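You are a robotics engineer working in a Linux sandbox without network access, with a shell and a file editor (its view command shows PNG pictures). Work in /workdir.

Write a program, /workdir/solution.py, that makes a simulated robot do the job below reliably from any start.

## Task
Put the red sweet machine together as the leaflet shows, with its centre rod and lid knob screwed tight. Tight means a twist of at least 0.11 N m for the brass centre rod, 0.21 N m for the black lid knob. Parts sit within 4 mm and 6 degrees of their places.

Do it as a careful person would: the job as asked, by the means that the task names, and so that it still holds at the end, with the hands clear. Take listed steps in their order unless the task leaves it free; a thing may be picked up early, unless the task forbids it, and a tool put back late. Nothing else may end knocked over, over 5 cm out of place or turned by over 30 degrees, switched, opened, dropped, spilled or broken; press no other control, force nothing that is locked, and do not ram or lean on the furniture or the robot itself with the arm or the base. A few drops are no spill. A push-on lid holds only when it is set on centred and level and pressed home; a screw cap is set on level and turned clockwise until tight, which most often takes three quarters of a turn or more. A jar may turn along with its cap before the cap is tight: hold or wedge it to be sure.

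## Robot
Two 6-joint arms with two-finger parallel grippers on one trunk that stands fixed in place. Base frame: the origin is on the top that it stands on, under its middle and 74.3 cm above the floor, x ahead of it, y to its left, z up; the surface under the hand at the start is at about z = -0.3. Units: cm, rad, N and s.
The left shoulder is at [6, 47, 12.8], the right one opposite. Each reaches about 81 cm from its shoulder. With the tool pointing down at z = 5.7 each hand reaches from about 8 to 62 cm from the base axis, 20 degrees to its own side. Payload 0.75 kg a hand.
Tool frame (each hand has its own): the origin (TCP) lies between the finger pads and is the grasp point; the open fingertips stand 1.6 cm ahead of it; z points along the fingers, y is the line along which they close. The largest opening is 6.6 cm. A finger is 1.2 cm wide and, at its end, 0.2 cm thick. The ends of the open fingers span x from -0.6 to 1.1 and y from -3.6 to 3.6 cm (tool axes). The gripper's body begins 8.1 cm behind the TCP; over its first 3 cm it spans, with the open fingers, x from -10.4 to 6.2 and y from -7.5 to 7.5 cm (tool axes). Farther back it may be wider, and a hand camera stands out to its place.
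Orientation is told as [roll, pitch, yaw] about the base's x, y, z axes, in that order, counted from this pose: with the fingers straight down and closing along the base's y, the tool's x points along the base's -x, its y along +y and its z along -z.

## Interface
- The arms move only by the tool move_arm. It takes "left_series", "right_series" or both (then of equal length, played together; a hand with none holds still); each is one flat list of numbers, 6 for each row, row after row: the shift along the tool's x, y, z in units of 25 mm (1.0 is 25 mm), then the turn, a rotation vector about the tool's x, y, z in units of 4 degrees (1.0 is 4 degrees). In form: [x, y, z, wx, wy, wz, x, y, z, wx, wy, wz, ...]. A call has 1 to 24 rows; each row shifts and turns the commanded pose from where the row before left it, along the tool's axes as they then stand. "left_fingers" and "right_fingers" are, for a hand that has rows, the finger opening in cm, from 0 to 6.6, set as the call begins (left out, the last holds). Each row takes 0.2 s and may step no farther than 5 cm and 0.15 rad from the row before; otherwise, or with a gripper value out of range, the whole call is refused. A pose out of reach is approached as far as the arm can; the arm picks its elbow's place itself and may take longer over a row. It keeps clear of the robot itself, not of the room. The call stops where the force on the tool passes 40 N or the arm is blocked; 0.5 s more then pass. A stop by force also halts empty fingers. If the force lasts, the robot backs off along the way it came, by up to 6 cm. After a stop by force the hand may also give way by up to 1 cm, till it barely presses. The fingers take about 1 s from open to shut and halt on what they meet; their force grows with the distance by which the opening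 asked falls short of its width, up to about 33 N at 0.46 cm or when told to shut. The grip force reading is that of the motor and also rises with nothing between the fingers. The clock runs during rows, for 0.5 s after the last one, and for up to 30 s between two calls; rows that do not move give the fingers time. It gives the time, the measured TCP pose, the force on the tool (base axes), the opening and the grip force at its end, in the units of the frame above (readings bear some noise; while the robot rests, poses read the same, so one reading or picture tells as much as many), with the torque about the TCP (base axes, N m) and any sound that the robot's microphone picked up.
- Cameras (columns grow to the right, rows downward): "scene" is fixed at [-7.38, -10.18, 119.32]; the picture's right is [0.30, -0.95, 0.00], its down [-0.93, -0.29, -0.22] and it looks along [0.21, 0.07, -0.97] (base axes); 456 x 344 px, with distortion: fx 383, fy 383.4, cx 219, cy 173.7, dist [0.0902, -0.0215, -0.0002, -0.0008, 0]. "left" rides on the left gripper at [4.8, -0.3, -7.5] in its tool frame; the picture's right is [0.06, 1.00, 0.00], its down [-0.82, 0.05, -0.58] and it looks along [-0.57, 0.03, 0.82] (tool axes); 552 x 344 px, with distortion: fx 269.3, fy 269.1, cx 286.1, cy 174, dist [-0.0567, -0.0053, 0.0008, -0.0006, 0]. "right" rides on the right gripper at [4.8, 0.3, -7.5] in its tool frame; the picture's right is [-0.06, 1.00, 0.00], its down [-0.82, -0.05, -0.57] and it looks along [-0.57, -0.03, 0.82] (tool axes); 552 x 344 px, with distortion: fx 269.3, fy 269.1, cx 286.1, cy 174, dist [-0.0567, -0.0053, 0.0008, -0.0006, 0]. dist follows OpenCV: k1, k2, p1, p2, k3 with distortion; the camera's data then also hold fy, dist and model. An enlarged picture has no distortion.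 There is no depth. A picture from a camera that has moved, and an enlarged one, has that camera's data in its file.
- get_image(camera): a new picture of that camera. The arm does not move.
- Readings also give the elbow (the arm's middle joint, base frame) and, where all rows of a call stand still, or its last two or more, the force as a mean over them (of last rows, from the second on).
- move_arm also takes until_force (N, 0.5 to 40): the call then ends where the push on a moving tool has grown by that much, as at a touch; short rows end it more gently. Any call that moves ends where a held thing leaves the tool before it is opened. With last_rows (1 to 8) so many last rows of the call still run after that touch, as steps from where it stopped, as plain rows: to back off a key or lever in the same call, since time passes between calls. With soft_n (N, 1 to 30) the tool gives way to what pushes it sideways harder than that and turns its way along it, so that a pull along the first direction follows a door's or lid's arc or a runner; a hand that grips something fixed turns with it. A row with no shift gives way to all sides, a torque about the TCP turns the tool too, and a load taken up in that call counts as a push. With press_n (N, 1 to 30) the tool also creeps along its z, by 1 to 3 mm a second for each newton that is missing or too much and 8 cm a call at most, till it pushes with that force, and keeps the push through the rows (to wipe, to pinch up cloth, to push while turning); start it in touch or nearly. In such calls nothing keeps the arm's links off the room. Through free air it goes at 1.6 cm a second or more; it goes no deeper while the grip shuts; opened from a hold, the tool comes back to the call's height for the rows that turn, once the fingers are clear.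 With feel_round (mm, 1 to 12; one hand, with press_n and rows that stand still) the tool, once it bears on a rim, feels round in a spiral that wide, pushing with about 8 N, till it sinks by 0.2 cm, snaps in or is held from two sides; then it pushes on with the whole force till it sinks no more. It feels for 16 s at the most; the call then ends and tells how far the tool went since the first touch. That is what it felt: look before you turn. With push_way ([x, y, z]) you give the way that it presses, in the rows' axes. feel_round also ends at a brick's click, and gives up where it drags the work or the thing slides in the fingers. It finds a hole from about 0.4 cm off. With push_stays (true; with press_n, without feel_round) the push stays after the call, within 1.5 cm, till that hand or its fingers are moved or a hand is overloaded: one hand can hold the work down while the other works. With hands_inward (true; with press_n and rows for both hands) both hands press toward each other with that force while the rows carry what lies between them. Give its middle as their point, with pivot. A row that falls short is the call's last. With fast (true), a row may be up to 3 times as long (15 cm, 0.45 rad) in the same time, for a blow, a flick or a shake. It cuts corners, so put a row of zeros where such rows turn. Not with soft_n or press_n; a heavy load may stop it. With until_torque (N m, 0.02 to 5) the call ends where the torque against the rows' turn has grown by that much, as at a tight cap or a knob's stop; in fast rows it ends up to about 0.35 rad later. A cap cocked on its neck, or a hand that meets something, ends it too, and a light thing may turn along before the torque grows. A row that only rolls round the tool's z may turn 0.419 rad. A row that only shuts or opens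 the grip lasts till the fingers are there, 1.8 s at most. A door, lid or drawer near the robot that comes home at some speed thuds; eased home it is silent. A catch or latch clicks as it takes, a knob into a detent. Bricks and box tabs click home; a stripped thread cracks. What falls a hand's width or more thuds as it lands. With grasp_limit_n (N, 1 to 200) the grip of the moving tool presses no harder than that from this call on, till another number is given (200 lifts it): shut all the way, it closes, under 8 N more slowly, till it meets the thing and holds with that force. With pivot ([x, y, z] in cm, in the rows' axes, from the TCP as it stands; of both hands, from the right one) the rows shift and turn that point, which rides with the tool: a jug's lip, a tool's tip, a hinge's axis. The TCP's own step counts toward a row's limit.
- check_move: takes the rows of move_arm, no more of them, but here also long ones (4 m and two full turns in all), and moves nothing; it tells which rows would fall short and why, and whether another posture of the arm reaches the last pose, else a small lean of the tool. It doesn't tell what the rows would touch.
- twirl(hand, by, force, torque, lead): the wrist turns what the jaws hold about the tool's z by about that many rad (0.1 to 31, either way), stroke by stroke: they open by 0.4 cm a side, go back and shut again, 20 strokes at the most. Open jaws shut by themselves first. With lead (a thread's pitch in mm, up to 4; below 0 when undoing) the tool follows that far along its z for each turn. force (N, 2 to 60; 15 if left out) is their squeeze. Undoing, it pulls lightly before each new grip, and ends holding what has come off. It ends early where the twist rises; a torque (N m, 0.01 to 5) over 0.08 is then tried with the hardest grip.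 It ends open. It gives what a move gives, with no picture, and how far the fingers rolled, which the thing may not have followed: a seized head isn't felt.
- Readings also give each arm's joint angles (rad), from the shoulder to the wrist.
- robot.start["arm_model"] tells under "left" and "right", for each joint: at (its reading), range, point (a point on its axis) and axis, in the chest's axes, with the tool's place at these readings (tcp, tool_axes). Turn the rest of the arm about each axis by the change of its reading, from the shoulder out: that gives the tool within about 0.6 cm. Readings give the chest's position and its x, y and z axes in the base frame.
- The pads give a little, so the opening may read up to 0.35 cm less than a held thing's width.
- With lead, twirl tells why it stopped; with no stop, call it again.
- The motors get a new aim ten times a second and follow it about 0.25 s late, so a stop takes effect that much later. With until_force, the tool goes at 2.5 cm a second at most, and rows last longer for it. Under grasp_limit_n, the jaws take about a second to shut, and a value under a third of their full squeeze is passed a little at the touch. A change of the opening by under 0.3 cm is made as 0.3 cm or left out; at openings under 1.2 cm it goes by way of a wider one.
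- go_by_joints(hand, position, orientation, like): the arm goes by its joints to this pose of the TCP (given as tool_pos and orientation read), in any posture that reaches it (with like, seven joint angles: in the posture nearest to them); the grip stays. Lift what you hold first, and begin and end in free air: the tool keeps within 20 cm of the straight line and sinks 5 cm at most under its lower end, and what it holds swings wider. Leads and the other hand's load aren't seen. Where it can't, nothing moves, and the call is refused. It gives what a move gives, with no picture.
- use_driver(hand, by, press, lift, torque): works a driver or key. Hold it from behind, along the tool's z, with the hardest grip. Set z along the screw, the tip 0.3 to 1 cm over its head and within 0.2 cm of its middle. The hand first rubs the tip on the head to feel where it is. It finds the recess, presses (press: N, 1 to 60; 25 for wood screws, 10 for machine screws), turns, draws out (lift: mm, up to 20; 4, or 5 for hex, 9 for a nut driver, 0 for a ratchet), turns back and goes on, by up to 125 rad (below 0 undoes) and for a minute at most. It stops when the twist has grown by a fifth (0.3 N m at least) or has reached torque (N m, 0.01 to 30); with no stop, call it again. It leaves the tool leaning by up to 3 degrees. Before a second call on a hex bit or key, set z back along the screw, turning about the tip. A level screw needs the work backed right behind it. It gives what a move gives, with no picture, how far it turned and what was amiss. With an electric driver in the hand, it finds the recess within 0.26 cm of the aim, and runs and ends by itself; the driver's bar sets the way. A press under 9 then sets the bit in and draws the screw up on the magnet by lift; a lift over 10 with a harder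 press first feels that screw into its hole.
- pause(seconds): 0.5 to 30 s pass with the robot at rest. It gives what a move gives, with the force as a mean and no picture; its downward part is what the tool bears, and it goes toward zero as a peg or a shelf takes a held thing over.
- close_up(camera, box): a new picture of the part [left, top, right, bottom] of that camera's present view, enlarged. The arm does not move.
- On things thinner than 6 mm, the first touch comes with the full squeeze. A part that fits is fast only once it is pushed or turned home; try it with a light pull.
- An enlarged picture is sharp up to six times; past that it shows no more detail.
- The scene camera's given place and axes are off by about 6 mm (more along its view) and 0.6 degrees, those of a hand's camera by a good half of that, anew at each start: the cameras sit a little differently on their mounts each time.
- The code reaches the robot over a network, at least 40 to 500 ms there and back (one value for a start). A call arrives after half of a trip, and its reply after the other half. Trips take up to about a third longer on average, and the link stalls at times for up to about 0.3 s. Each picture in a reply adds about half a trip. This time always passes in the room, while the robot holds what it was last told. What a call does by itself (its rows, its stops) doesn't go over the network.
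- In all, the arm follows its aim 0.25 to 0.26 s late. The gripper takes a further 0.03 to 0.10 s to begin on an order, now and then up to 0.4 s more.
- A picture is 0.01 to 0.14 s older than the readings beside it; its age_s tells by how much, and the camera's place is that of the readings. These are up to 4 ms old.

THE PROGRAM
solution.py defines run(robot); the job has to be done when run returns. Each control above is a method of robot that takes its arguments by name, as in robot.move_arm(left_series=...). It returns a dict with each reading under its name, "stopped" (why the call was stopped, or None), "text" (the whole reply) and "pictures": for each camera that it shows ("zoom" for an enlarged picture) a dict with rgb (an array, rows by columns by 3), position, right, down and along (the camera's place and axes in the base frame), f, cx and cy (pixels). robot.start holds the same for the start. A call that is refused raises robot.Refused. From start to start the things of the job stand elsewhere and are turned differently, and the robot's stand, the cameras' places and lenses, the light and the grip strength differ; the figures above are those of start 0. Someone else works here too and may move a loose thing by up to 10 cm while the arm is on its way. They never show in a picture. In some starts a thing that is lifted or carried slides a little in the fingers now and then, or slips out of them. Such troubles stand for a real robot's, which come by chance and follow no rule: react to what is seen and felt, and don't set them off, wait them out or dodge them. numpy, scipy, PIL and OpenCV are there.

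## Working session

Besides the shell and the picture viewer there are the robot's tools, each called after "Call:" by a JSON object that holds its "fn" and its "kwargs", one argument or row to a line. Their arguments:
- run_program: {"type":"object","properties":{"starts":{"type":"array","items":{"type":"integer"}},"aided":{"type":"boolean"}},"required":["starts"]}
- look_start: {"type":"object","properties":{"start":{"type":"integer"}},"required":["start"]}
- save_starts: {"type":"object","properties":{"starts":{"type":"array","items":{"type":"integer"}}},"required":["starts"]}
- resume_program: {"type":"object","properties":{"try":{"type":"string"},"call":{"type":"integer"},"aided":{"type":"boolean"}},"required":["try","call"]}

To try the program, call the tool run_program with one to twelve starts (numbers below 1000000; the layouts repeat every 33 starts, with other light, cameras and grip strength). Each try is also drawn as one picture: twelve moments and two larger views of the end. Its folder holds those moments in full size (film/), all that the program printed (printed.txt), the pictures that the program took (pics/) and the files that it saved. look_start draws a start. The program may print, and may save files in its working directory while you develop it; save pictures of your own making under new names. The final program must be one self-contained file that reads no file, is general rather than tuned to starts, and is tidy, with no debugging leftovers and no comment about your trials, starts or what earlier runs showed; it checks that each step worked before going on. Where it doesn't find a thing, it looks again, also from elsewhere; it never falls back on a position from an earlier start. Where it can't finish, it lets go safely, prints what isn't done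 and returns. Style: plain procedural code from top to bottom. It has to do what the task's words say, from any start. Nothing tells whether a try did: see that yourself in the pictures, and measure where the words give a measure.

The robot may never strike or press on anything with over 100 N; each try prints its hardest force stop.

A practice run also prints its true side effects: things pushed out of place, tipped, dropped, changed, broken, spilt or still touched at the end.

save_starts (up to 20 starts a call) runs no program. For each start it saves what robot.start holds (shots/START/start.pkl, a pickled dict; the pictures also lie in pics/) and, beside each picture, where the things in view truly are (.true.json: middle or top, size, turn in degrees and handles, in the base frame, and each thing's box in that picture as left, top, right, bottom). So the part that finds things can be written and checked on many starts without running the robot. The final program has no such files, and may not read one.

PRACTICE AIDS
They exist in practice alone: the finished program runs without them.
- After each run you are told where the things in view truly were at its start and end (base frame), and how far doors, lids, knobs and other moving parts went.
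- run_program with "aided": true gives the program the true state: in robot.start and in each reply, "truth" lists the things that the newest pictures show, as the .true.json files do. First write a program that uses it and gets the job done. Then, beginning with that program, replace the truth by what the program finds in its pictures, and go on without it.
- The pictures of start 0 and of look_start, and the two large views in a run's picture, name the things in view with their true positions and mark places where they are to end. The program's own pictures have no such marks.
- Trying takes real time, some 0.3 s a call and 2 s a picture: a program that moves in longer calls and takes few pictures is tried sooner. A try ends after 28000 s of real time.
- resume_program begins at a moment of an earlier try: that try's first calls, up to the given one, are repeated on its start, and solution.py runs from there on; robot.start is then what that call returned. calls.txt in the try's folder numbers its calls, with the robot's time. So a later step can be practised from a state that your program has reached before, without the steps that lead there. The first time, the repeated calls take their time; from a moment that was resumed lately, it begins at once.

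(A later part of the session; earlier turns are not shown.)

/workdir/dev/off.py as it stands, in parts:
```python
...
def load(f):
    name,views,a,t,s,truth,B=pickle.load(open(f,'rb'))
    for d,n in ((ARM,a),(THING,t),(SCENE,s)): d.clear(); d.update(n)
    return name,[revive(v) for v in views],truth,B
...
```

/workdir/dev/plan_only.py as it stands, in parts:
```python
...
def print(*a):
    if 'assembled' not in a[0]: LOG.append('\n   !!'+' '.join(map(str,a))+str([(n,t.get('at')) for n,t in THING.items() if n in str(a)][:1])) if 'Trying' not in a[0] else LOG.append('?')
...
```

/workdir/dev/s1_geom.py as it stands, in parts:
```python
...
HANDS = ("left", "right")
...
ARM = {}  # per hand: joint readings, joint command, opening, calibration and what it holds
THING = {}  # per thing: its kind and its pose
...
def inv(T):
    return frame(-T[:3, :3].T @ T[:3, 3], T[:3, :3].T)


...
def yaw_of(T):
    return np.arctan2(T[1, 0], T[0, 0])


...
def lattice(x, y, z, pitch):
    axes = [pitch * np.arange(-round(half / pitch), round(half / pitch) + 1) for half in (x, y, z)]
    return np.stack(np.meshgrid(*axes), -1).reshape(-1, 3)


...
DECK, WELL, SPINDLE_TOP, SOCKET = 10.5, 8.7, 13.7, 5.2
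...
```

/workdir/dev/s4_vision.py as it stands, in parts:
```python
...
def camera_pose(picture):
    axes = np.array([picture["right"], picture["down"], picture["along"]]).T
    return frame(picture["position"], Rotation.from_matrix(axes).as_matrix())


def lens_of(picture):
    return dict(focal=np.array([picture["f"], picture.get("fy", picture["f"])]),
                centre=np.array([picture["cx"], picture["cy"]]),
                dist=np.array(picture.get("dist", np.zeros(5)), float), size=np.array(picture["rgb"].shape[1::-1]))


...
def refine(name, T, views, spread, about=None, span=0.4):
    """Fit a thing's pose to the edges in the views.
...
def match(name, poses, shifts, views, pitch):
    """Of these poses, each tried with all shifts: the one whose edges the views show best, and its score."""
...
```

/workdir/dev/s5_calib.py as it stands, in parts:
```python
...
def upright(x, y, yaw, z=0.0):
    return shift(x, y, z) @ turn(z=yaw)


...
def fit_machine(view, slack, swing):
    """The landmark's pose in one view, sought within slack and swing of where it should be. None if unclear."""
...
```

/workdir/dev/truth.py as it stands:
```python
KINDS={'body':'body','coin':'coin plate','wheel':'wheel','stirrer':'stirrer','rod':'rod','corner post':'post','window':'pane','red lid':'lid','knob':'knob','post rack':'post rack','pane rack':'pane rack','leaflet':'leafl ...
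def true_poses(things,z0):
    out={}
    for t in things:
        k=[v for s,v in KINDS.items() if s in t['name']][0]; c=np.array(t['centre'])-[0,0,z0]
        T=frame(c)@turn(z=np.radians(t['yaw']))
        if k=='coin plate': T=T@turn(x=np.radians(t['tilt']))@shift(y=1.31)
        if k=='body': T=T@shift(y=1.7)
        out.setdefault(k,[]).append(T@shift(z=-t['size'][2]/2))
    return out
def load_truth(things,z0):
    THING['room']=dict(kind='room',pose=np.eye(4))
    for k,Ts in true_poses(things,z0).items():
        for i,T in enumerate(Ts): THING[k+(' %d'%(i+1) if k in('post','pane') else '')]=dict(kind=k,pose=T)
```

```bash
cd /workdir; cmp solution.py dev/clean_0130.py && echo same; ls runs/046_start175; ls runs/046_start175/pics | wc -l; grep -n -i "close_up\|get_image" runs/046_start175/calls.txt | sed -n 60,140p | cut -c1-140
```

```text
same
calls.txt
film
film.png
pics
printed.txt
solution.py
508
156:156 450.2 s close_up
158:158 454.4 s close_up
160:160 459.2 s close_up
163:163 466.5 s close_up
168:168 479.9 s close_up
171:171 488.4 s close_up
175:175 500.5 s close_up
178:178 505.2 s close_up
188:188 525.6 s close_up
189:189 525.8 s close_up
191:191 530.3 s close_up
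192:192 530.5 s close_up
195:195 537.4 s close_up
196:196 537.6 s close_up
224:224 573.8 s close_up
225:225 574.0 s close_up
227:227 578.4 s close_up
228:228 578.6 s close_up
230:230 583.3 s close_up
234:234 591.5 s close_up
245:245 614.7 s close_up
246:246 614.9 s close_up
248:248 619.9 s close_up
249:249 620.1 s close_up
252:252 627.2 s close_up
253:253 627.4 s close_up
283:283 666.4 s close_up
284:284 666.6 s close_up
286:286 672.0 s close_up
287:287 672.2 s close_up
289:289 677.8 s close_up
292:292 683.8 s close_up
302:302 709.9 s close_up
303:303 710.1 s close_up
306:306 718.3 s close_up
307:307 718.5 s close_up
310:310 725.8 s close_up
311:311 726.0 s close_up
334:334 756.8 s close_up
335:335 756.9 s close_up
337:337 760.7 s close_up
338:338 760.9 s close_up
342:342 777.1 s close_up
345:345 781.5 s close_up
361:361 813.0 s close_up
362:362 813.2 s close_up
365:365 821.6 s close_up
366:366 821.8 s close_up
368:368 827.0 s close_up
369:369 827.2 s close_up
391:391 860.7 s close_up
392:392 860.8 s close_up
395:395 868.3 s close_up
396:396 868.5 s close_up
400:400 880.5 s close_up
403:403 886.1 s close_up
516:516 1104.2 s close_up
517:517 1104.4 s close_up
519:519 1108.8 s close_up
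520:520 1109.0 s close_up
524:524 1124.1 s close_up
527:527 1130.2 s close_up
538:538 1154.9 s close_up
539:539 1155.1 s close_up
542:542 1163.3 s close_up
543:543 1163.5 s close_up
545:545 1168.3 s close_up
546:546 1168.5 s close_up
568:568 1200.3 s close_up
569:569 1200.5 s close_up
571:571 1205.1 s close_up
572:572 1205.3 s close_up
574:574 1209.9 s close_up
577:577 1216.6 s close_up
587:587 1240.0 s close_up
588:588 1240.2 s close_up
591:591 1248.1 s close_up
592:592 1248.3 s close_up
594:594 1251.9 s close_up
595:595 1252.1 s close_up
624:624 1292.4 s close_up
```

View /workdir/runs/046_start175/film.png

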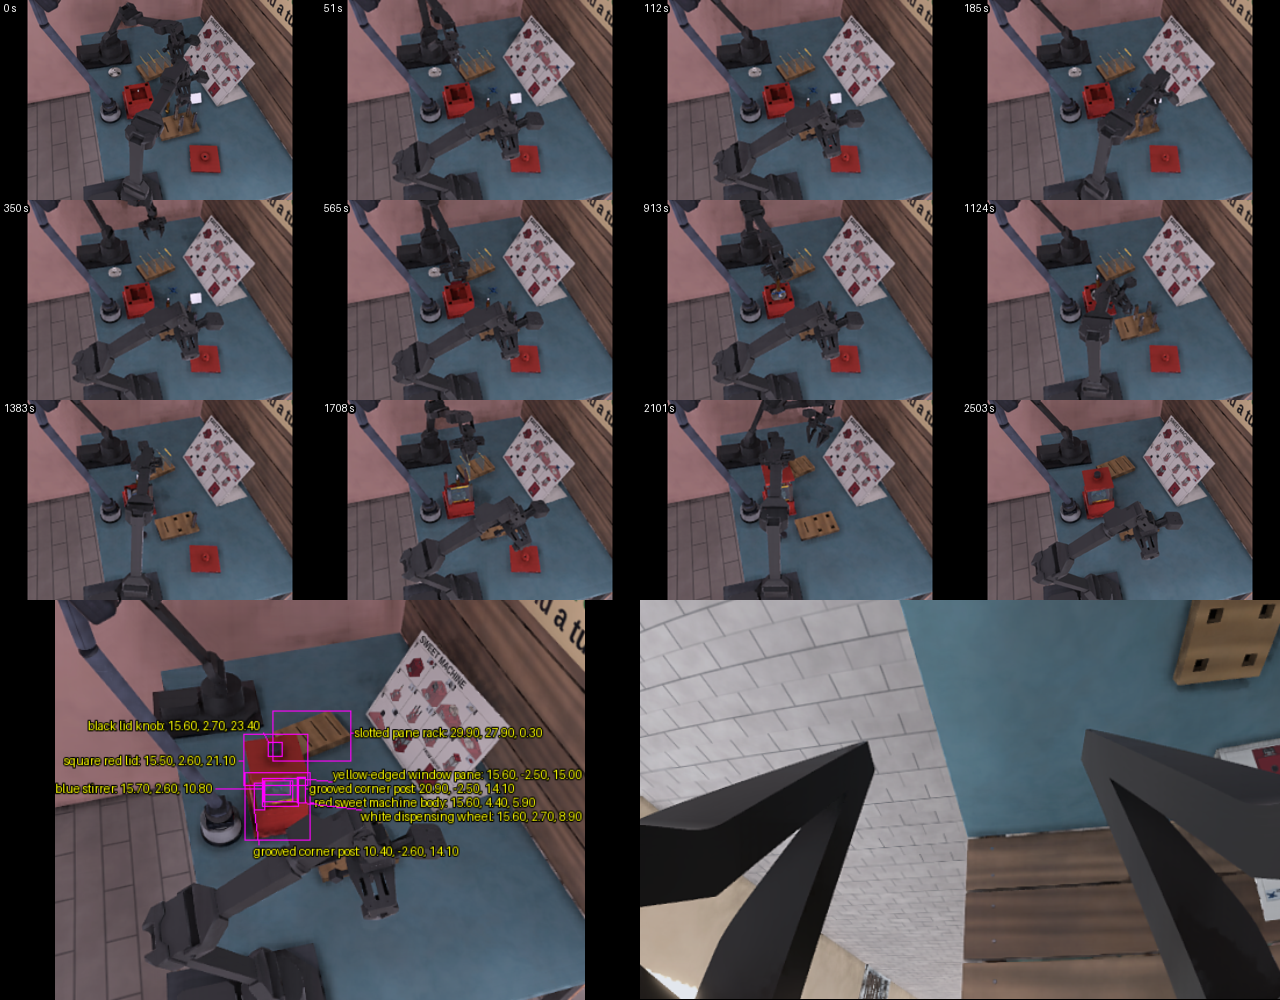

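```bash
cd /workdir; cat dev/mont.py | head -20; ls runs/046_start175/pics | grep -E "^(29[0-9]|30[0-9]|31[01]|33[0-9]|36[0-9]|39[0-9]|51[0-9]|520)_" | grep png
```

```text
import sys,cv2,glob,numpy as np,os
def mont(ims,cols,out='/workdir/pics/m.png',w=None,gain=1.0,labels=None):
    w=w or ims[0].shape[1]; h=int(w*ims[0].shape[0]/ims[0].shape[1]); o=[]
    for k,i in enumerate(ims):
        s=min(w/i.shape[1],h/i.shape[0]); j=cv2.resize(i,(int(i.shape[1]*s),int(i.shape[0]*s)),interpolation=cv2.INTER_AREA if s<1 else cv2.INTER_CUBIC)
        c=np.zeros((h,w,3),np.uint8); c[:j.shape[0],:j.shape[1]]=j
        if gain!=1: c=(255*(c/255.)**(1/gain)).astype(np.uint8)
        if labels: cv2.putText(c,str(labels[k]),(3,14),0,0.5,(0,255,255),1)
        o.append(c)
    while len(o)%cols: o.append(np.zeros((h,w,3),np.uint8))
    cv2.imwrite(out,np.vstack([np.hstack(o[i:i+cols]) for i in range(0,len(o),cols)]))
if __name__=='__main__':
    os.path.exists('/workdir/pics/m.png') and os.remove('/workdir/pics/m.png')
    cols,w=int(sys.argv[1]),int(sys.argv[2]); fs=sys.argv[3:]
    mont([cv2.imread(f) for f in fs],cols,w=w,gain=1.4,labels=[os.path.basename(f)[:-4] for f in fs])
293_zoom.png
294_zoom.png
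331_zoom.png
334_zoom.png
390_zoom.png
```

```bash
cd /workdir; ls runs/046_start175/pics | grep png | sort -n | tr '\n' ' ' | cut -c1-2500; echo; grep -c "close_up\|get_image" runs/046_start175/calls.txt; grep -n "close_up\|get_image" runs/046_start175/calls.txt | awk '{print NR": "$1}' | sed -n 80,125p | tr '\n' ' '
```

```text
000_left.png 000_right.png 000_scene.png 006_scene.png 009_zoom.png 013_zoom.png 016_zoom.png 019_zoom.png 021_zoom.png 024_zoom.png 028_zoom.png 031_zoom.png 035_zoom.png 039_zoom.png 042_zoom.png 046_zoom.png 049_zoom.png 051_zoom.png 054_zoom.png 056_zoom.png 061_zoom.png 064_zoom.png 066_zoom.png 070_zoom.png 075_zoom.png 079_zoom.png 081_zoom.png 086_zoom.png 090_zoom.png 094_zoom.png 096_zoom.png 099_zoom.png 101_zoom.png 103_zoom.png 107_zoom.png 109_zoom.png 113_zoom.png 115_zoom.png 118_zoom.png 120_zoom.png 122_zoom.png 126_zoom.png 128_zoom.png 131_zoom.png 135_zoom.png 138_zoom.png 142_zoom.png 145_zoom.png 148_zoom.png 150_zoom.png 152_zoom.png 155_zoom.png 159_zoom.png 161_zoom.png 163_zoom.png 166_zoom.png 170_zoom.png 172_zoom.png 176_zoom.png 179_zoom.png 182_zoom.png 186_zoom.png 190_zoom.png 193_zoom.png 195_zoom.png 198_zoom.png 204_zoom.png 207_zoom.png 211_zoom.png 215_zoom.png 225_zoom.png 226_zoom.png 228_zoom.png 229_zoom.png 233_zoom.png 234_zoom.png 263_zoom.png 264_zoom.png 266_zoom.png 267_zoom.png 269_zoom.png 273_zoom.png 285_zoom.png 286_zoom.png 288_zoom.png 289_zoom.png 293_zoom.png 294_zoom.png 325_zoom.png 326_zoom.png 328_zoom.png 329_zoom.png 331_zoom.png 334_zoom.png 345_zoom.png 346_zoom.png 349_zoom.png 350_zoom.png 353_zoom.png 354_zoom.png 378_zoom.png 379_zoom.png 381_zoom.png 382_zoom.png 387_zoom.png 390_zoom.png 406_zoom.png 407_zoom.png 411_zoom.png 412_zoom.png 414_zoom.png 415_zoom.png 437_zoom.png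 438_zoom.png 442_zoom.png 443_zoom.png 447_zoom.png 450_zoom.png 567_zoom.png 568_zoom.png 570_zoom.png 571_zoom.png 576_zoom.png 579_zoom.png 590_zoom.png 591_zoom.png 594_zoom.png 595_zoom.png 597_zoom.png 598_zoom.png 621_zoom.png 622_zoom.png 624_zoom.png 625_zoom.png 627_zoom.png 630_zoom.png 640_zoom.png 641_zoom.png 645_zoom.png 646_zoom.png 648_zoom.png 649_zoom.png 678_zoom.png 679_zoom.png 681_zoom.png 682_zoom.png 684_zoom.png 687_zoom.png 697_zoom.png 698_zoom.png 701_zoom.png 702_zoom.png 705_zoom.png 706_zoom.png 743_zoom.png 744_zoom.png 746_zoom.png 747_zoom.png 749_zoom.png 752_zoom.png 762_zoom.png 763_zoom.png 766_zoom.png 767_zoom.png 769_zoom.png 770_zoom.png 799_zoom.png 800_zoom.png 802_zoom.png 803_zoom.png 806_zoom.png 809_zoom.png 820_zoom.png 823_zoom.png 836_zoom.png 837_zoom.png 839_zoom.png 840_zoom.png 842_zoom.png 885_zoom.png 886_zoom.png 888_zoom.png 889_zoom.png 893_zoom.png 896_zoom.png 907_zoom.png 908_zoom.png 910_zoom.png 911_zoom.png 915_zoom.png 916_zoom.png 963_zoom.png 9

251
80: 245:245 81: 246:246 82: 248:248 83: 249:249 84: 252:252 85: 253:253 86: 283:283 87: 284:284 88: 286:286 89: 287:287 90: 289:289 91: 292:292 92: 302:302 93: 303:303 94: 306:306 95: 307:307 96: 310:310 97: 311:311 98: 334:334 99: 335:335 100: 337:337 101: 338:338 102: 342:342 103: 345:345 104: 361:361 105: 362:362 106: 365:365 107: 366:366 108: 368:368 109: 369:369 110: 391:391 111: 392:392 112: 395:395 113: 396:396 114: 400:400 115: 403:403 116: 516:516 117: 517:517 118: 519:519 119: 520:520 120: 524:524 121: 527:527 122: 538:538 123: 539:539 124: 542:542 125: 543:543 
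```

```bash
cd /workdir/runs/046_start175/pics; python3 /workdir/dev/mont.py 4 330 334_zoom.png 346_zoom.png 350_zoom.png 354_zoom.png 378_zoom.png 379_zoom.png 381_zoom.png 382_zoom.png 437_zoom.png 442_zoom.png 567_zoom.png 570_zoom.png
```

```text
(no output)
```

View /workdir/pics/m.png

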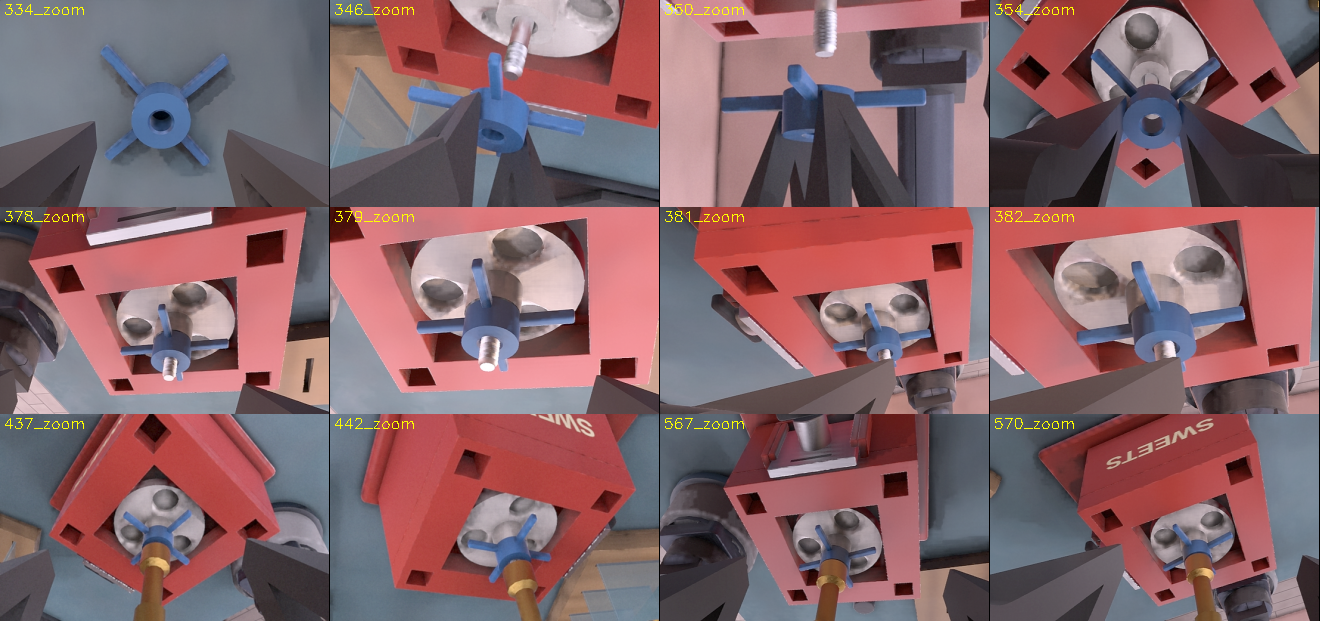

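```bash
cd /workdir/dev; cat off.py; cat ../runs/046_start175/pics/567_zoom.json; sed -n 1,12p ../runs/046_start175/calls.txt | cut -c1-200; cat ../runs/046_start175/printed.txt
```

```text
"""offline helpers: exec this, then load(dumpfile) -> name, views, truth, B"""
import glob,pickle,sys,time,json,os
for f in sorted(glob.glob('s[0-9]_*.py'))+['truth.py']: exec(compile(open(f).read(),f,'exec'))
from mont import mont
np.set_printoptions(suppress=True,linewidth=200,precision=2)
def revive(v):
    rgb=cv2.imdecode(v['rgb'],1)
    if 'local' not in v: v=dict(v,blocks=(apply(inv(v['pose']),v['blocks'][0]),v['blocks'][1]))
    return dict(v,rgb=rgb,tone=cv2.GaussianBlur(16*np.sqrt(rgb.astype(np.float32)+4),(0,0),0.8))
def load(f):
    name,views,a,t,s,truth,B=pickle.load(open(f,'rb'))
    for d,n in ((ARM,a),(THING,t),(SCENE,s)): d.clear(); d.update(n)
    return name,[revive(v) for v in views],truth,B
def drawn(view,items,k=2):
    im=cv2.resize(np.clip(view['tone']*1.05,0,255).astype(np.uint8)[...,::-1],None,fx=k,fy=k,interpolation=cv2.INTER_CUBIC).copy()
    for name,T,col in items:
        for p in visible_edges(view,name,T)[1]: cv2.circle(im,tuple(int(v) for v in ((p+.5)*k-.5)*8),10,col,-1,cv2.LINE_AA,3)
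    return im
def err(name,T,truth,B):
    k=kind_of(name); key=[s for s,v in KINDS.items() if v==k][0]
    mine=apply(inv(pose_of('body'))@T,(0,-1.31,2.75) if k=='coin plate' else middle_of(k))
    c=[mine-apply(inv(B),t['centre']) for t in truth if key in t['name']]
    return min(c,key=np.linalg.norm,default=np.full(3,np.nan))
def dumps(pattern,kinds=None):
    for f in sorted(glob.glob('../runs/'+pattern+'.pkl')):
        n=pickle.load(open(f,'rb'))[0]
        if kinds is None or n.rstrip(' 1234') in kinds: yield (f[8:-4].replace('_start','/'),)+load(f)
{"position": [21.07, 19.9, 29.02], "right": [0.9804, -0.141, -0.1374], "down": [0.0459, -0.5151, 0.8559], "along": [-0.1915, -0.8454, -0.4986], "f": 531.6, "cx": 312.4, "cy": 358.3, "age_s": 0.035}1 0.8 s go_by_joints
2 5.2 s move_arm
3 6.1 s go_by_joints
4 9.7 s move_arm
5 9.8 s get_image
6 15.2 s move_arm
7 15.3 s close_up
8 23.5 s move_arm
9 24.9 s move_arm
10 25.0 s close_up
11 28.8 s move_arm
12 28.9 s close_up
The rod held a twist of 0.21 N m.
Trying again: the pane 2 isn't held as planned
The knob held a twist of 0.32 N m.
The sweet machine is assembled.
```

```bash
cd /workdir/runs/046_start175/pics; ls | grep png | sort -n | tr '\n' ' ' | sed 's/_zoom.png//g' | cut -c600-2000; python3 /workdir/dev/mont.py 4 330 567_zoom.png 590_zoom.png 594_zoom.png 621_zoom.png 624_zoom.png 678_zoom.png 681_zoom.png 743_zoom.png 746_zoom.png 799_zoom.png 802_zoom.png 885_zoom.png 888_zoom.png 907_zoom.png 910_zoom.png 963_zoom.png
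```

```text
648 649 678 679 681 682 684 687 697 698 701 702 705 706 743 744 746 747 749 752 762 763 766 767 769 770 799 800 802 803 806 809 820 823 836 837 839 840 842 885 886 888 889 893 896 907 908 910 911 915 916 963 964 966 967 969 972 982 983 985 986 989 990 999 1000 1002 1003 1006 1007 1056 1057 1059 1060 1062 1065 1075 1076 1078 1079 1081 1082 1130 1131 1133 1134 1138 1141 1153 1154 1157 1158 1160 1193 1194 1196 1197 1199 1203 1213 1214 1216 1217 1221 1222 1246 1247 1249 1250 1253 1257 1379 1380 1382 1383 
```

View /workdir/pics/m.png

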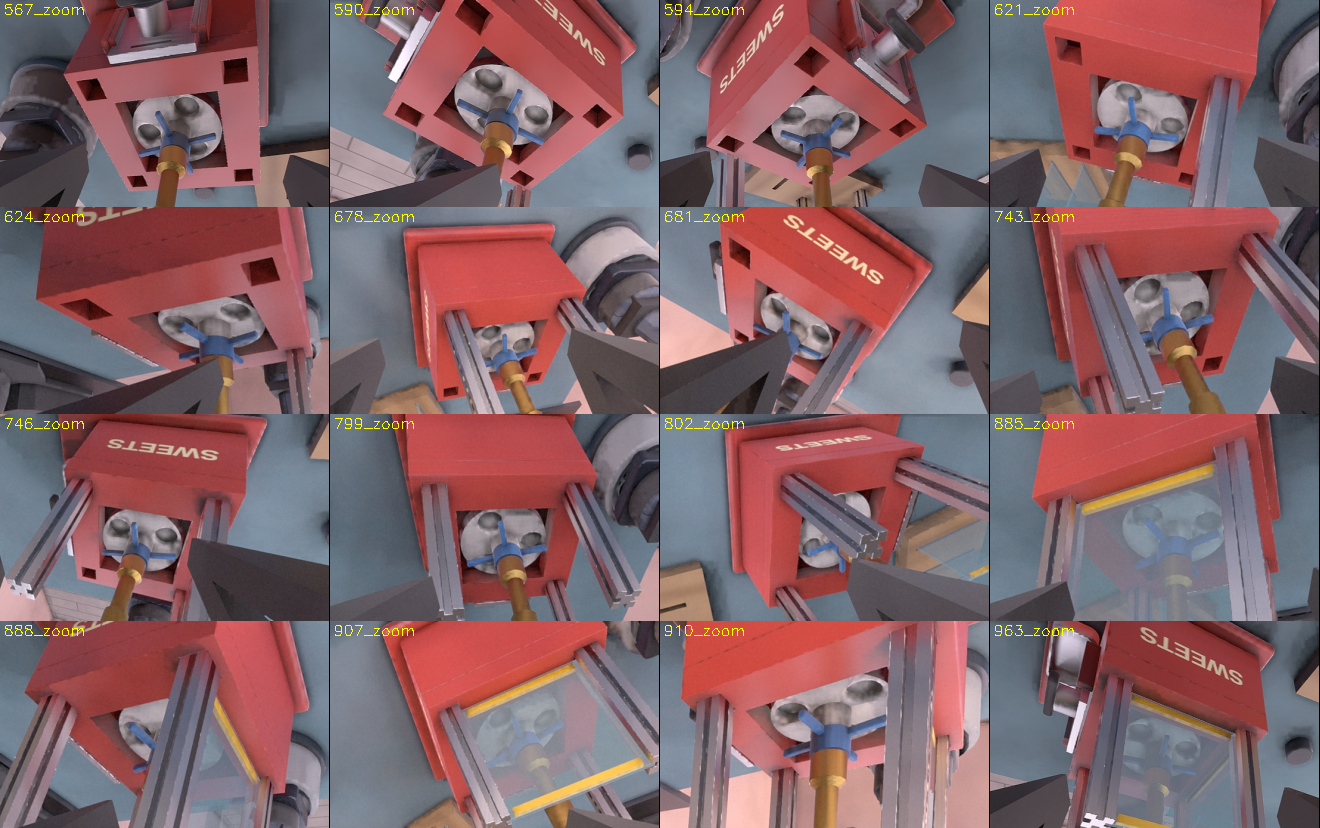

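```bash
cd /workdir/dev; cat > yaw.py <<'EOF'
"""yaw.py RUNDIR bodyx bodyy bodyyawdeg pics... : stirrer/wheel yaw against the deck, from saved pictures"""
exec(open('off.py').read())
run=sys.argv[1]; bx,by,byaw=map(float,sys.argv[2:5])
for h in HANDS: ARM[h]=dict(held=None)
B=upright(bx,by,np.radians(byaw),-0.9)
ims=[];labels=[]
for n in sys.argv[5:]:
    j=json.load(open(f'../runs/{run}/pics/{n}_zoom.json')); rgb=cv2.imread(f'../runs/{run}/pics/{n}_zoom.png')[...,::-1]
    pic=dict(j,rgb=rgb)
    v=dict(lens_of(pic),camera='left',pose=camera_pose(pic),blocks=(np.zeros((0,3)),np.zeros(0)),tone=cv2.GaussianBlur(16*np.sqrt(rgb.astype(np.float32)+4),(0,0),0.8))
    THING.clear(); THING['body']=dict(kind='body',pose=B)
    fits=[f for f in (fit_machine(v,s,0.12) for s in (2.5,4,6)) if f]
    if not fits: print(n,'no deck'); continue
    f=max(fits,key=lambda f:f['share'])
    v=dict(v,pose=B@inv(f['pose'])@v['pose'])
    out=[]
    for name,z in (('stirrer',WELL+2.4),):
        THING[name]=dict(kind=name,pose=None)
        ys=np.radians(np.arange(-44,46,1.0))
        s,T=match(name,[B@upright(0,0,y,z) for y in ys],lattice(.2,.2,0,.1),[v],0.15)
        r=refine(name,T,[v],(.1,.1,.03,.005,.005,.1),span=.2)
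        out.append(f"{name} {np.degrees(yaw_of(inv(B)@r['pose'])):.1f} share {r['share']:.2f}")
    print(n,f"deck {f['share']:.2f}",*out)
EOF
python3 yaw.py 046_start175 15.6 2.7 -179 378 381 406 411 414 437 442 567 570 590 594 621 746 799
```

```text
378 deck 0.84 stirrer 0.0 share 0.86
381 deck 0.65 stirrer -0.4 share 0.86
406 deck 0.84 stirrer -0.0 share 0.89
411 deck 0.85 stirrer -0.3 share 0.93
414 deck 0.61 stirrer -1.2 share 0.59
437 deck 0.77 stirrer -0.0 share 0.75
442 deck 0.74 stirrer -0.1 share 0.84
567 deck 0.83 stirrer 11.0 share 0.80
570 deck 0.83 stirrer 11.0 share 0.73
590 deck 0.80 stirrer 10.8 share 0.70
594 no deck
621 deck 0.67 stirrer 11.0 share 0.70
746 deck 0.64 stirrer 10.5 share 0.69
799 deck 0.60 stirrer 10.8 share 0.64
```

```bash
cd /workdir/dev; cat truth.py | head -40; cat dbg.py | head -80; ls ../runs/045_start152 | head -20
```

```text
KINDS={'body':'body','coin':'coin plate','wheel':'wheel','stirrer':'stirrer','rod':'rod','corner post':'post','window':'pane','red lid':'lid','knob':'knob','post rack':'post rack','pane rack':'pane rack','leaflet':'leaflet'}
def true_poses(things,z0):
    out={}
    for t in things:
        k=[v for s,v in KINDS.items() if s in t['name']][0]; c=np.array(t['centre'])-[0,0,z0]
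        T=frame(c)@turn(z=np.radians(t['yaw']))
        if k=='coin plate': T=T@turn(x=np.radians(t['tilt']))@shift(y=1.31)
        if k=='body': T=T@shift(y=1.7)
        out.setdefault(k,[]).append(T@shift(z=-t['size'][2]/2))
    return out
def load_truth(things,z0):
    THING['room']=dict(kind='room',pose=np.eye(4))
    for k,Ts in true_poses(things,z0).items():
        for i,T in enumerate(Ts): THING[k+(' %d'%(i+1) if k in('post','pane') else '')]=dict(kind=k,pose=T)

# ======== dev only
import pickle,base64,time,traceback,builtins,os
np.set_printoptions(suppress=True,linewidth=200)
DBG=dict(calls=0,n=0,truth=[],save=True,seen={},t0=time.time(),fits=[])
LOG=open('log.txt','w')
class Spy:
    def __init__(s,r): s.r=r; s.start=r.start; s.Refused=r.Refused; s.note(r.start)
    def note(s,rep):
        if rep.get('truth') and rep.get('pictures'):
            DBG['truth']=rep['truth']
            for t in rep['truth']:
                DBG['seen'][t['name'],tuple(np.round(np.array(t['centre'])/2)) if ('corner' in t['name'] or 'window' in t['name']) else 0]=t
                if 'body' in t['name']: DBG['B']=true_poses([t],0)['body'][0]
    def __getattr__(s,k):
        def f(**a):
            DBG['calls']+=1; rep=getattr(s.r,k)(**a); DBG['last']=rep; s.note(rep)
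            if rep.get('stopped'): say('STOP',rep['stopped'])
            for l in rep['text'].splitlines():
                if 'sound' in l.lower() or 'heard' in l.lower(): say('SOUND',l)
            return rep
        return f
def say(*a): builtins.print('[%d]'%DBG['calls'],*[np.round(x,2) if isinstance(x,(np.ndarray,float,tuple)) else x for x in a],flush=True,file=LOG)
def print(*a): say('PRINT',*a); builtins.print('[%d]'%DBG['calls'],*a)
def six(T): return '(%.2f %.2f %.2f|%.1f %.1f %.1f)'%(*T[:3,3],*np.degrees(rotvec(T)))
def checkpoint(label):
    pickle.dump((ARM,THING,SCENE,SIGHTINGS,DBG['calls']),open('state_%d.pkl'%DBG['calls'],'wb')); say('CHECKPOINT',label,'t=%d real=%d'%(DBG['last'].get('time',0),time.time()-DBG['t0']))
def restore():
    a,t,s,si,c=pickle.loads(base64.b64decode(STATE)); ARM.update(a); THING.update(t); SCENE.update(s); SIGHTINGS[:]=si; DBG['calls']=c
def overlay(view,items,label,k=2):
    im=cv2.resize(np.clip(view['tone']*1.05,0,255).astype(np.uint8)[...,::-1],None,fx=k,fy=k,interpolation=cv2.INTER_CUBIC).copy()
    for name,T,col in items:
        for p in visible_edges(view,name,T)[1]: cv2.circle(im,tuple(int(v) for v in ((p+.5)*k-.5)*8),10,col,-1,cv2.LINE_AA,3)
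    DBG['n']+=1; cv2.imwrite('o%04d_%03d_%s.jpg'%(DBG['calls'],DBG['n'],label.replace(' ','')),im)
def slim(views): return [dict({k:v for k,v in w.items() if isinstance(k,str) and k!='tone'}) for w in views]
def dump(label,name,views):
    pickle.dump((name,slim(views),ARM,dict(THING,**({name:dict(THING[name],poses=DBG.get('poses'))} if label=='rest' else {})),SCENE,list(DBG['seen'].values()) if label=='survey' else DBG['truth'],DBG.get('B')),open('d%04d_%s.pkl'%(DBG['calls'],label),'wb'))
def true_now(name):
    """true pose of the thing of this kind nearest to the belief, in my world via the body"""
    Ts=[pose_of('body')@inv(DBG['B'])@T for T in true_poses(DBG['truth'],0).get(kind_of(name),[])] if 'B' in DBG else []
    return min(Ts,key=lambda T:apart(T,pose_of(name))[0],default=None)
def versus(name):
    if 'B' not in DBG: return ''
    k=kind_of(name); key=[s for s,v in KINDS.items() if v==k][0]
    mine=apply(inv(pose_of('body'))@pose_of(name),(0,-1.31,2.75) if k=='coin plate' else middle_of(k))
    c=[(apply(inv(DBG['B']),t['centre']),t) for t in DBG['truth'] if key in t['name']]
    if not c: return 'no truth'
    p,t=min(c,key=lambda c:np.linalg.norm(c[0]-mine))
    return 'TRUE %s yaw %d tilt %s  err %s'%(p.round(2),(t['yaw']-np.degrees(yaw_of(DBG['B']))+180)%360-180,t['tilt'],(mine-p).round(2))
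def wrap(fn):
    old=globals()[fn.__name__[1:]]; globals()[fn.__name__[1:]]=lambda *a,**k: fn(old,*a,**k)
@wrap
def _make_view(old,camera,picture): return dict(old(camera,picture),local=1,rgb=cv2.imencode('.jpg',picture['rgb'],[1,97,cv2.IMWRITE_JPEG_SAMPLING_FACTOR,cv2.IMWRITE_JPEG_SAMPLING_FACTOR_444])[1])
@wrap
def _refine(old,name,T,views,spread,about=None,span=0.4):
    f=old(name,T,views,spread,about,span); DBG['fit']=(name,T,f,views); DBG['fits'].append('%s:%.2f/%d'%(name[:2],f['share'],f['count'])); return f
def fits(): s=' '.join(DBG['fits'][-9:]); DBG['fits']=[]; return s
def show(name,before,views,label):
    for v in views: overlay(v,[(name,before,(0,0,255)),(name,pose_of(name),(0,255,0))],label+name)
@wrap
def _fit_held(old,name,views): dump('held',name,views); return old(name,views)
@wrap
def _fit_resting(old,name,poses,views): DBG['poses']=poses; dump('rest',name,views); return old(name,poses,views)
@wrap
def _survey(old,robot,area,count): v=old(robot,area,count); say('SURVEY',area[0],count); dump('survey',None,v); return v
def off_truth(kind,T):
    if 'B' not in DBG: return -1
    Ts=[pose_of('body')@inv(DBG['B'])@X for X in true_poses(DBG['seen'].values(),0).get(kind,[])]
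    return min([np.linalg.norm((apply(X,middle_of(kind))-apply(T,middle_of(kind)))[:2]) for X in Ts],default=-1)
@wrap
def _guesses(old,name,views,area):
    for s,T in old(name,views,area): say('guess',name,'%.2f@%.1f'%(s,off_truth(kind_of(name),T))); yield s,T
@wrap
def _confirm(old,robot,name,T):
    fits(); ok=old(robot,name,T); F=DBG['fit'][2]['pose']; say('  confirm',name,ok,fits(),'off %.2f'%off_truth(kind_of(name),F))
    for v in DBG['fit'][3]: overlay(v,[(name,T,(0,0,255)),(name,F,(0,255,0))],'conf'+name)
    return ok
@wrap
def _solve_calibration(old):
    r=old(); say('  calib',SIGHTINGS[-1][0],fits()[-24:],r.round(1)[-5:]); return r
calls.txt
d0084_survey.pkl
d0089_rest.pkl
d0094_rest.pkl
d0099_rest.pkl
d0103_rest.pkl
d0108_rest.pkl
d0114_rest.pkl
d0119_rest.pkl
d0124_rest.pkl
d0129_rest.pkl
d0134_rest.pkl
d0138_rest.pkl
d0144_rest.pkl
d0150_rest.pkl
d0155_rest.pkl
d0159_rest.pkl
d0164_rest.pkl
d0168_rest.pkl
d0172_rest.pkl
```

```bash
cd /workdir/runs/046_start175/pics; python3 /workdir/dev/mont.py 2 600 447_zoom.png 450_zoom.png 568_zoom.png 571_zoom.png; sed -n 396,520p ../calls.txt | awk '{printf "%s:%s:%s ", $1,$2,substr($4,1,2)}'
```

```text
396:868.5:cl 397:873.9:mo 398:879.5:mo 399:880.4:mo 400:880.5:cl 401:881.9:mo 402:886.0:mo 403:886.1:cl 404:887.3:mo 405:890.5:mo 406:891.3:go 407:892.7:mo 408:898.1:mo 409:899.4:mo 410:900.6:mo 411:901.8:mo 412:903.0:mo 413:905.3:mo 414:907.9:mo 415:910.5:mo 416:913.1:mo 417:915.7:mo 418:918.4:mo 419:921.0:mo 420:922.4:mo 421:923.6:mo 422:929.0:mo 423:934.5:mo 424:936.1:mo 425:937.5:mo 426:938.9:mo 427:940.1:mo 428:941.4:mo 429:943.4:mo 430:946.0:mo 431:948.6:mo 432:951.2:mo 433:953.9:mo 434:956.5:mo 435:959.1:mo 436:960.5:mo 437:961.4:go 438:962.6:mo 439:968.0:mo 440:973.4:mo 441:975.0:mo 442:977.0:mo 443:979.7:mo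 444:982.4:mo 445:985.0:mo 446:987.6:mo 447:990.3:mo 448:992.9:mo 449:994.3:mo 450:995.5:mo 451:1001.0:mo 452:1006.4:mo 453:1008.0:mo 454:1009.4:mo 455:1010.7:mo 456:1011.9:mo 457:1013.1:mo 458:1014.3:mo 459:1016.3:mo 460:1019.0:mo 461:1021.6:mo 462:1024.2:mo 463:1026.8:mo 464:1029.2:mo 465:1030.5:mo 466:1031.7:mo 467:1032.9:mo 468:1034.1:mo 469:1035.3:mo 470:1036.5:mo 471:1037.6:mo 472:1038.4:go 473:1039.6:mo 474:1045.0:mo 475:1050.5:mo 476:1052.3:mo 477:1053.5:mo 478:1054.7:mo 479:1056.0:mo 480:1057.2:mo 481:1058.4:mo 482:1060.4:mo 483:1061.6:mo 484:1062.8:mo 485:1064.1:mo 486:1065.3:mo 487:1066.5:mo 488:1067.7:mo 489:1069.0:mo 490:1070.2:mo 491:1071.4:mo 492:1072.6:mo 493:1073.8:mo 494:1074.8:mo 495:1075.9:mo 496:1076.7:go 497:1077.9:mo 498:1079.1:mo 499:1081.2:mo 500:1082.2:mo 501:1083.4:mo 502:1084.6:mo 503:1085.8:mo 504:1087.0:mo 505:1088.2:mo 506:1089.5:mo 507:1090.7:mo 508:1092.6:mo 509:1093.6:mo 510:1094.9:mo 511:1095.9:mo 512:1099.0:mo 513:1100.0:go 514:1102.9:mo 515:1104.1:mo 516:1104.2:cl 517:1104.4:cl 518:1108.6:mo 519:1108.8:cl 520:1109.0:cl 
```

View /workdir/pics/m.png

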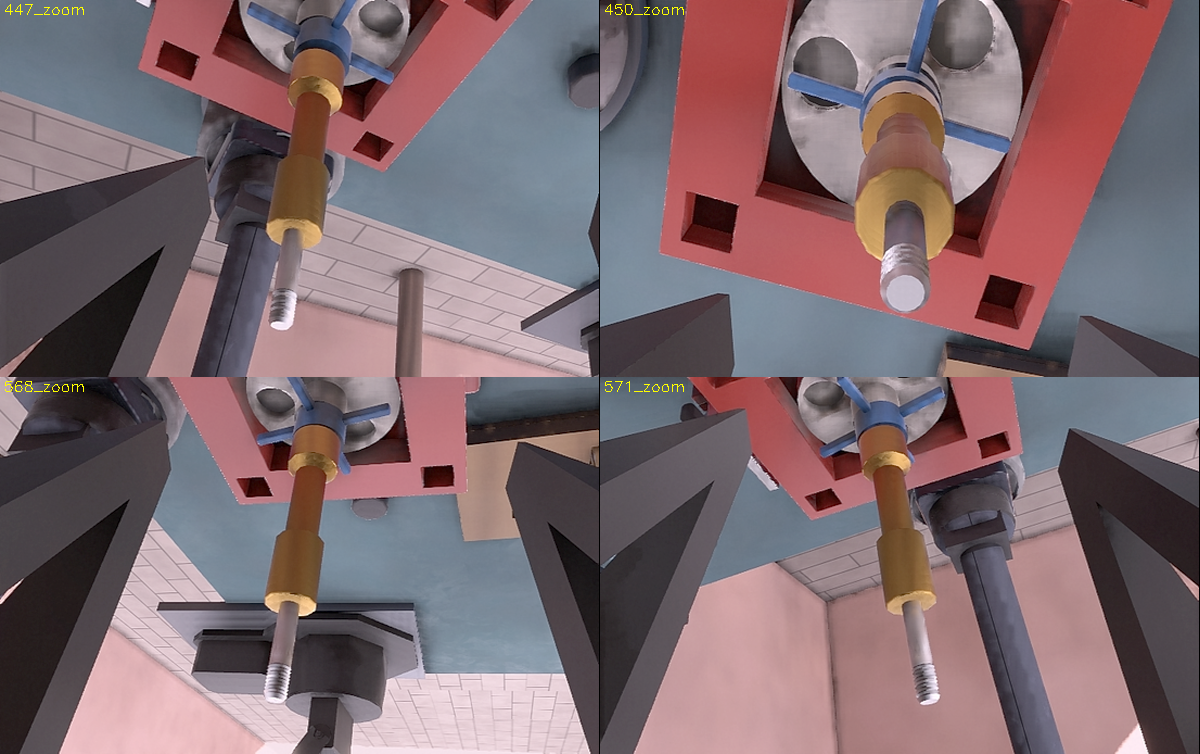

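```bash
cd /workdir/dev; cat > yaws.py <<'EOF'
import glob,pickle,numpy as np,sys
for run in sorted(glob.glob('../runs/04[15]_start*')+glob.glob('../runs/03[5689]_start*')):
    seq={'stirrer':[],'wheel':[],'rod':[]}; B=None
    for f in sorted(glob.glob(run+'/d*.pkl')):
        try: name,views,a,t,s,truth,BB=pickle.load(open(f,'rb'))
        except Exception as e: continue
        for x in truth:
            if 'body' in x['name']: B=x
        for k in seq:
            if t.get(k,{}).get('fitted') and B:
                for x in truth:
                    if k in x['name']:
                        y=round((x['yaw']-B['yaw']+180)%360-180) if k!='rod' else round(x['centre'][2]-B['centre'][2],2)
                        if not seq[k] or abs(seq[k][-1]-y)>(1 if k!='rod' else .02): seq[k].append(y)
    print(run[8:].replace('_start','/'),seq['stirrer'],seq['wheel'],seq['rod'][-1:],end=' | ')
EOF
timeout 550 python3 yaws.py
```

```text
035/66 [-180] [-119] [11.7] | 035/67 [89] [-2] [11.7] | 035/68 [-90] [0] [11.6] | 035/69 [-91] [-118] [11.7] | 035/70 [-89] [-116] [11.7] | 035/71 [90] [-118] [11.7] | 035/75 [0] [-119] [11.7] | 035/76 [-180] [0] [11.7] | 035/77 [-90] [-118] [11.7] | 035/79 [90] [-120] [11.7] | 035/80 [179, -180] [-117] [11.7] | 035/83 [-91] [-117] [11.7] | 036/82 [175] [-118] [11.7] | 036/85 [-180] [118] [11.7] | 036/86 [-90] [-120] [11.7] | 036/87 [90] [-117] [11.7] | 036/89 [0] [-124] [11.6] | 036/90 [88] [-119] [11.7] | 036/91 [0] [-123] [11.7] | 036/92 [-179] [-121] [11.7] | 036/93 [0] [-119] [11.7] | 036/94 [0] [119] [11.7] | 036/95 [-180] [-119] [11.6] | 036/96 [-1] [-119] [11.7] | 038/104 [90] [-121] [11.7] | 038/107 [-180] [-117] [11.7] | 038/111 [90] [-121] [11.7] | 038/115 [90] [-118] [11.7] | 038/120 [89] [-120] [11.6] | 038/123 [-89] [-120] [11.7]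 | 038/124 [90] [-121] [11.6] | 038/126 [90] [-121] [11.7] | 038/129 [-180] [-120] [11.7] | 038/97 [0, 13] [0] [11.7] | 038/98 [90] [-121] [11.6] | 038/99 [91] [-119] [11.7] | 039/100 [-90] [0] [11.7] | 039/101 [-90] [0] [11.6] | 039/102 [179] [-119] [11.7] | 039/103 [-89] [-116] [11.7] | 039/104 [-180] [-120] [11.7] | 039/105 [-180, -178] [0] [11.7] | 039/106 [0] [-122] [11.7] | 039/108 [-180] [-117] [11.7] | 039/109 [-90] [-1] [11.7] | 039/110 [91] [-118] [11.7] | 039/112 [-1] [-1] [11.7] | 039/113 [179] [-121] [11.7] | 041/106 [0] [-120] [11.7] | 041/110 [0] [-118] [11.7] | 041/130 [1] [0] [11.7] | 041/131 [] [] [] | 041/132 [0] [-115] [11.7] | 041/133 [-90] [1] [11.7] | 041/134 [-90] [-1] [11.7] | 041/135 [179] [-119] [11.7] | 041/136 [1] [-118] [11.7] | 041/137 [-180] [-121] [11.6] | 041/138 [-180] [0] [11.7] | 041/139 [179] [-121] [11.7] | 045/152 [-2] [-124] [11.7] | 045/153 [-91] [-116] [11.6] | 045/154 [-89] [-118] [11.7] | 045/155 [0] [-120] [11.7] | 045/156 [91] [-118] [11.7] | 045/157 [179] [-121] [11.6] | 045/158 [-91] [-121] [11.7] | 045/159 [179] [2] [11.7] | 045/160 [1] [119] [11.7] | 045/161 [0] [-121] [11.6] | 045/162 [-1] [121] [11.7] | 045/163 [90, 94] [1] [11.7] | 
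```

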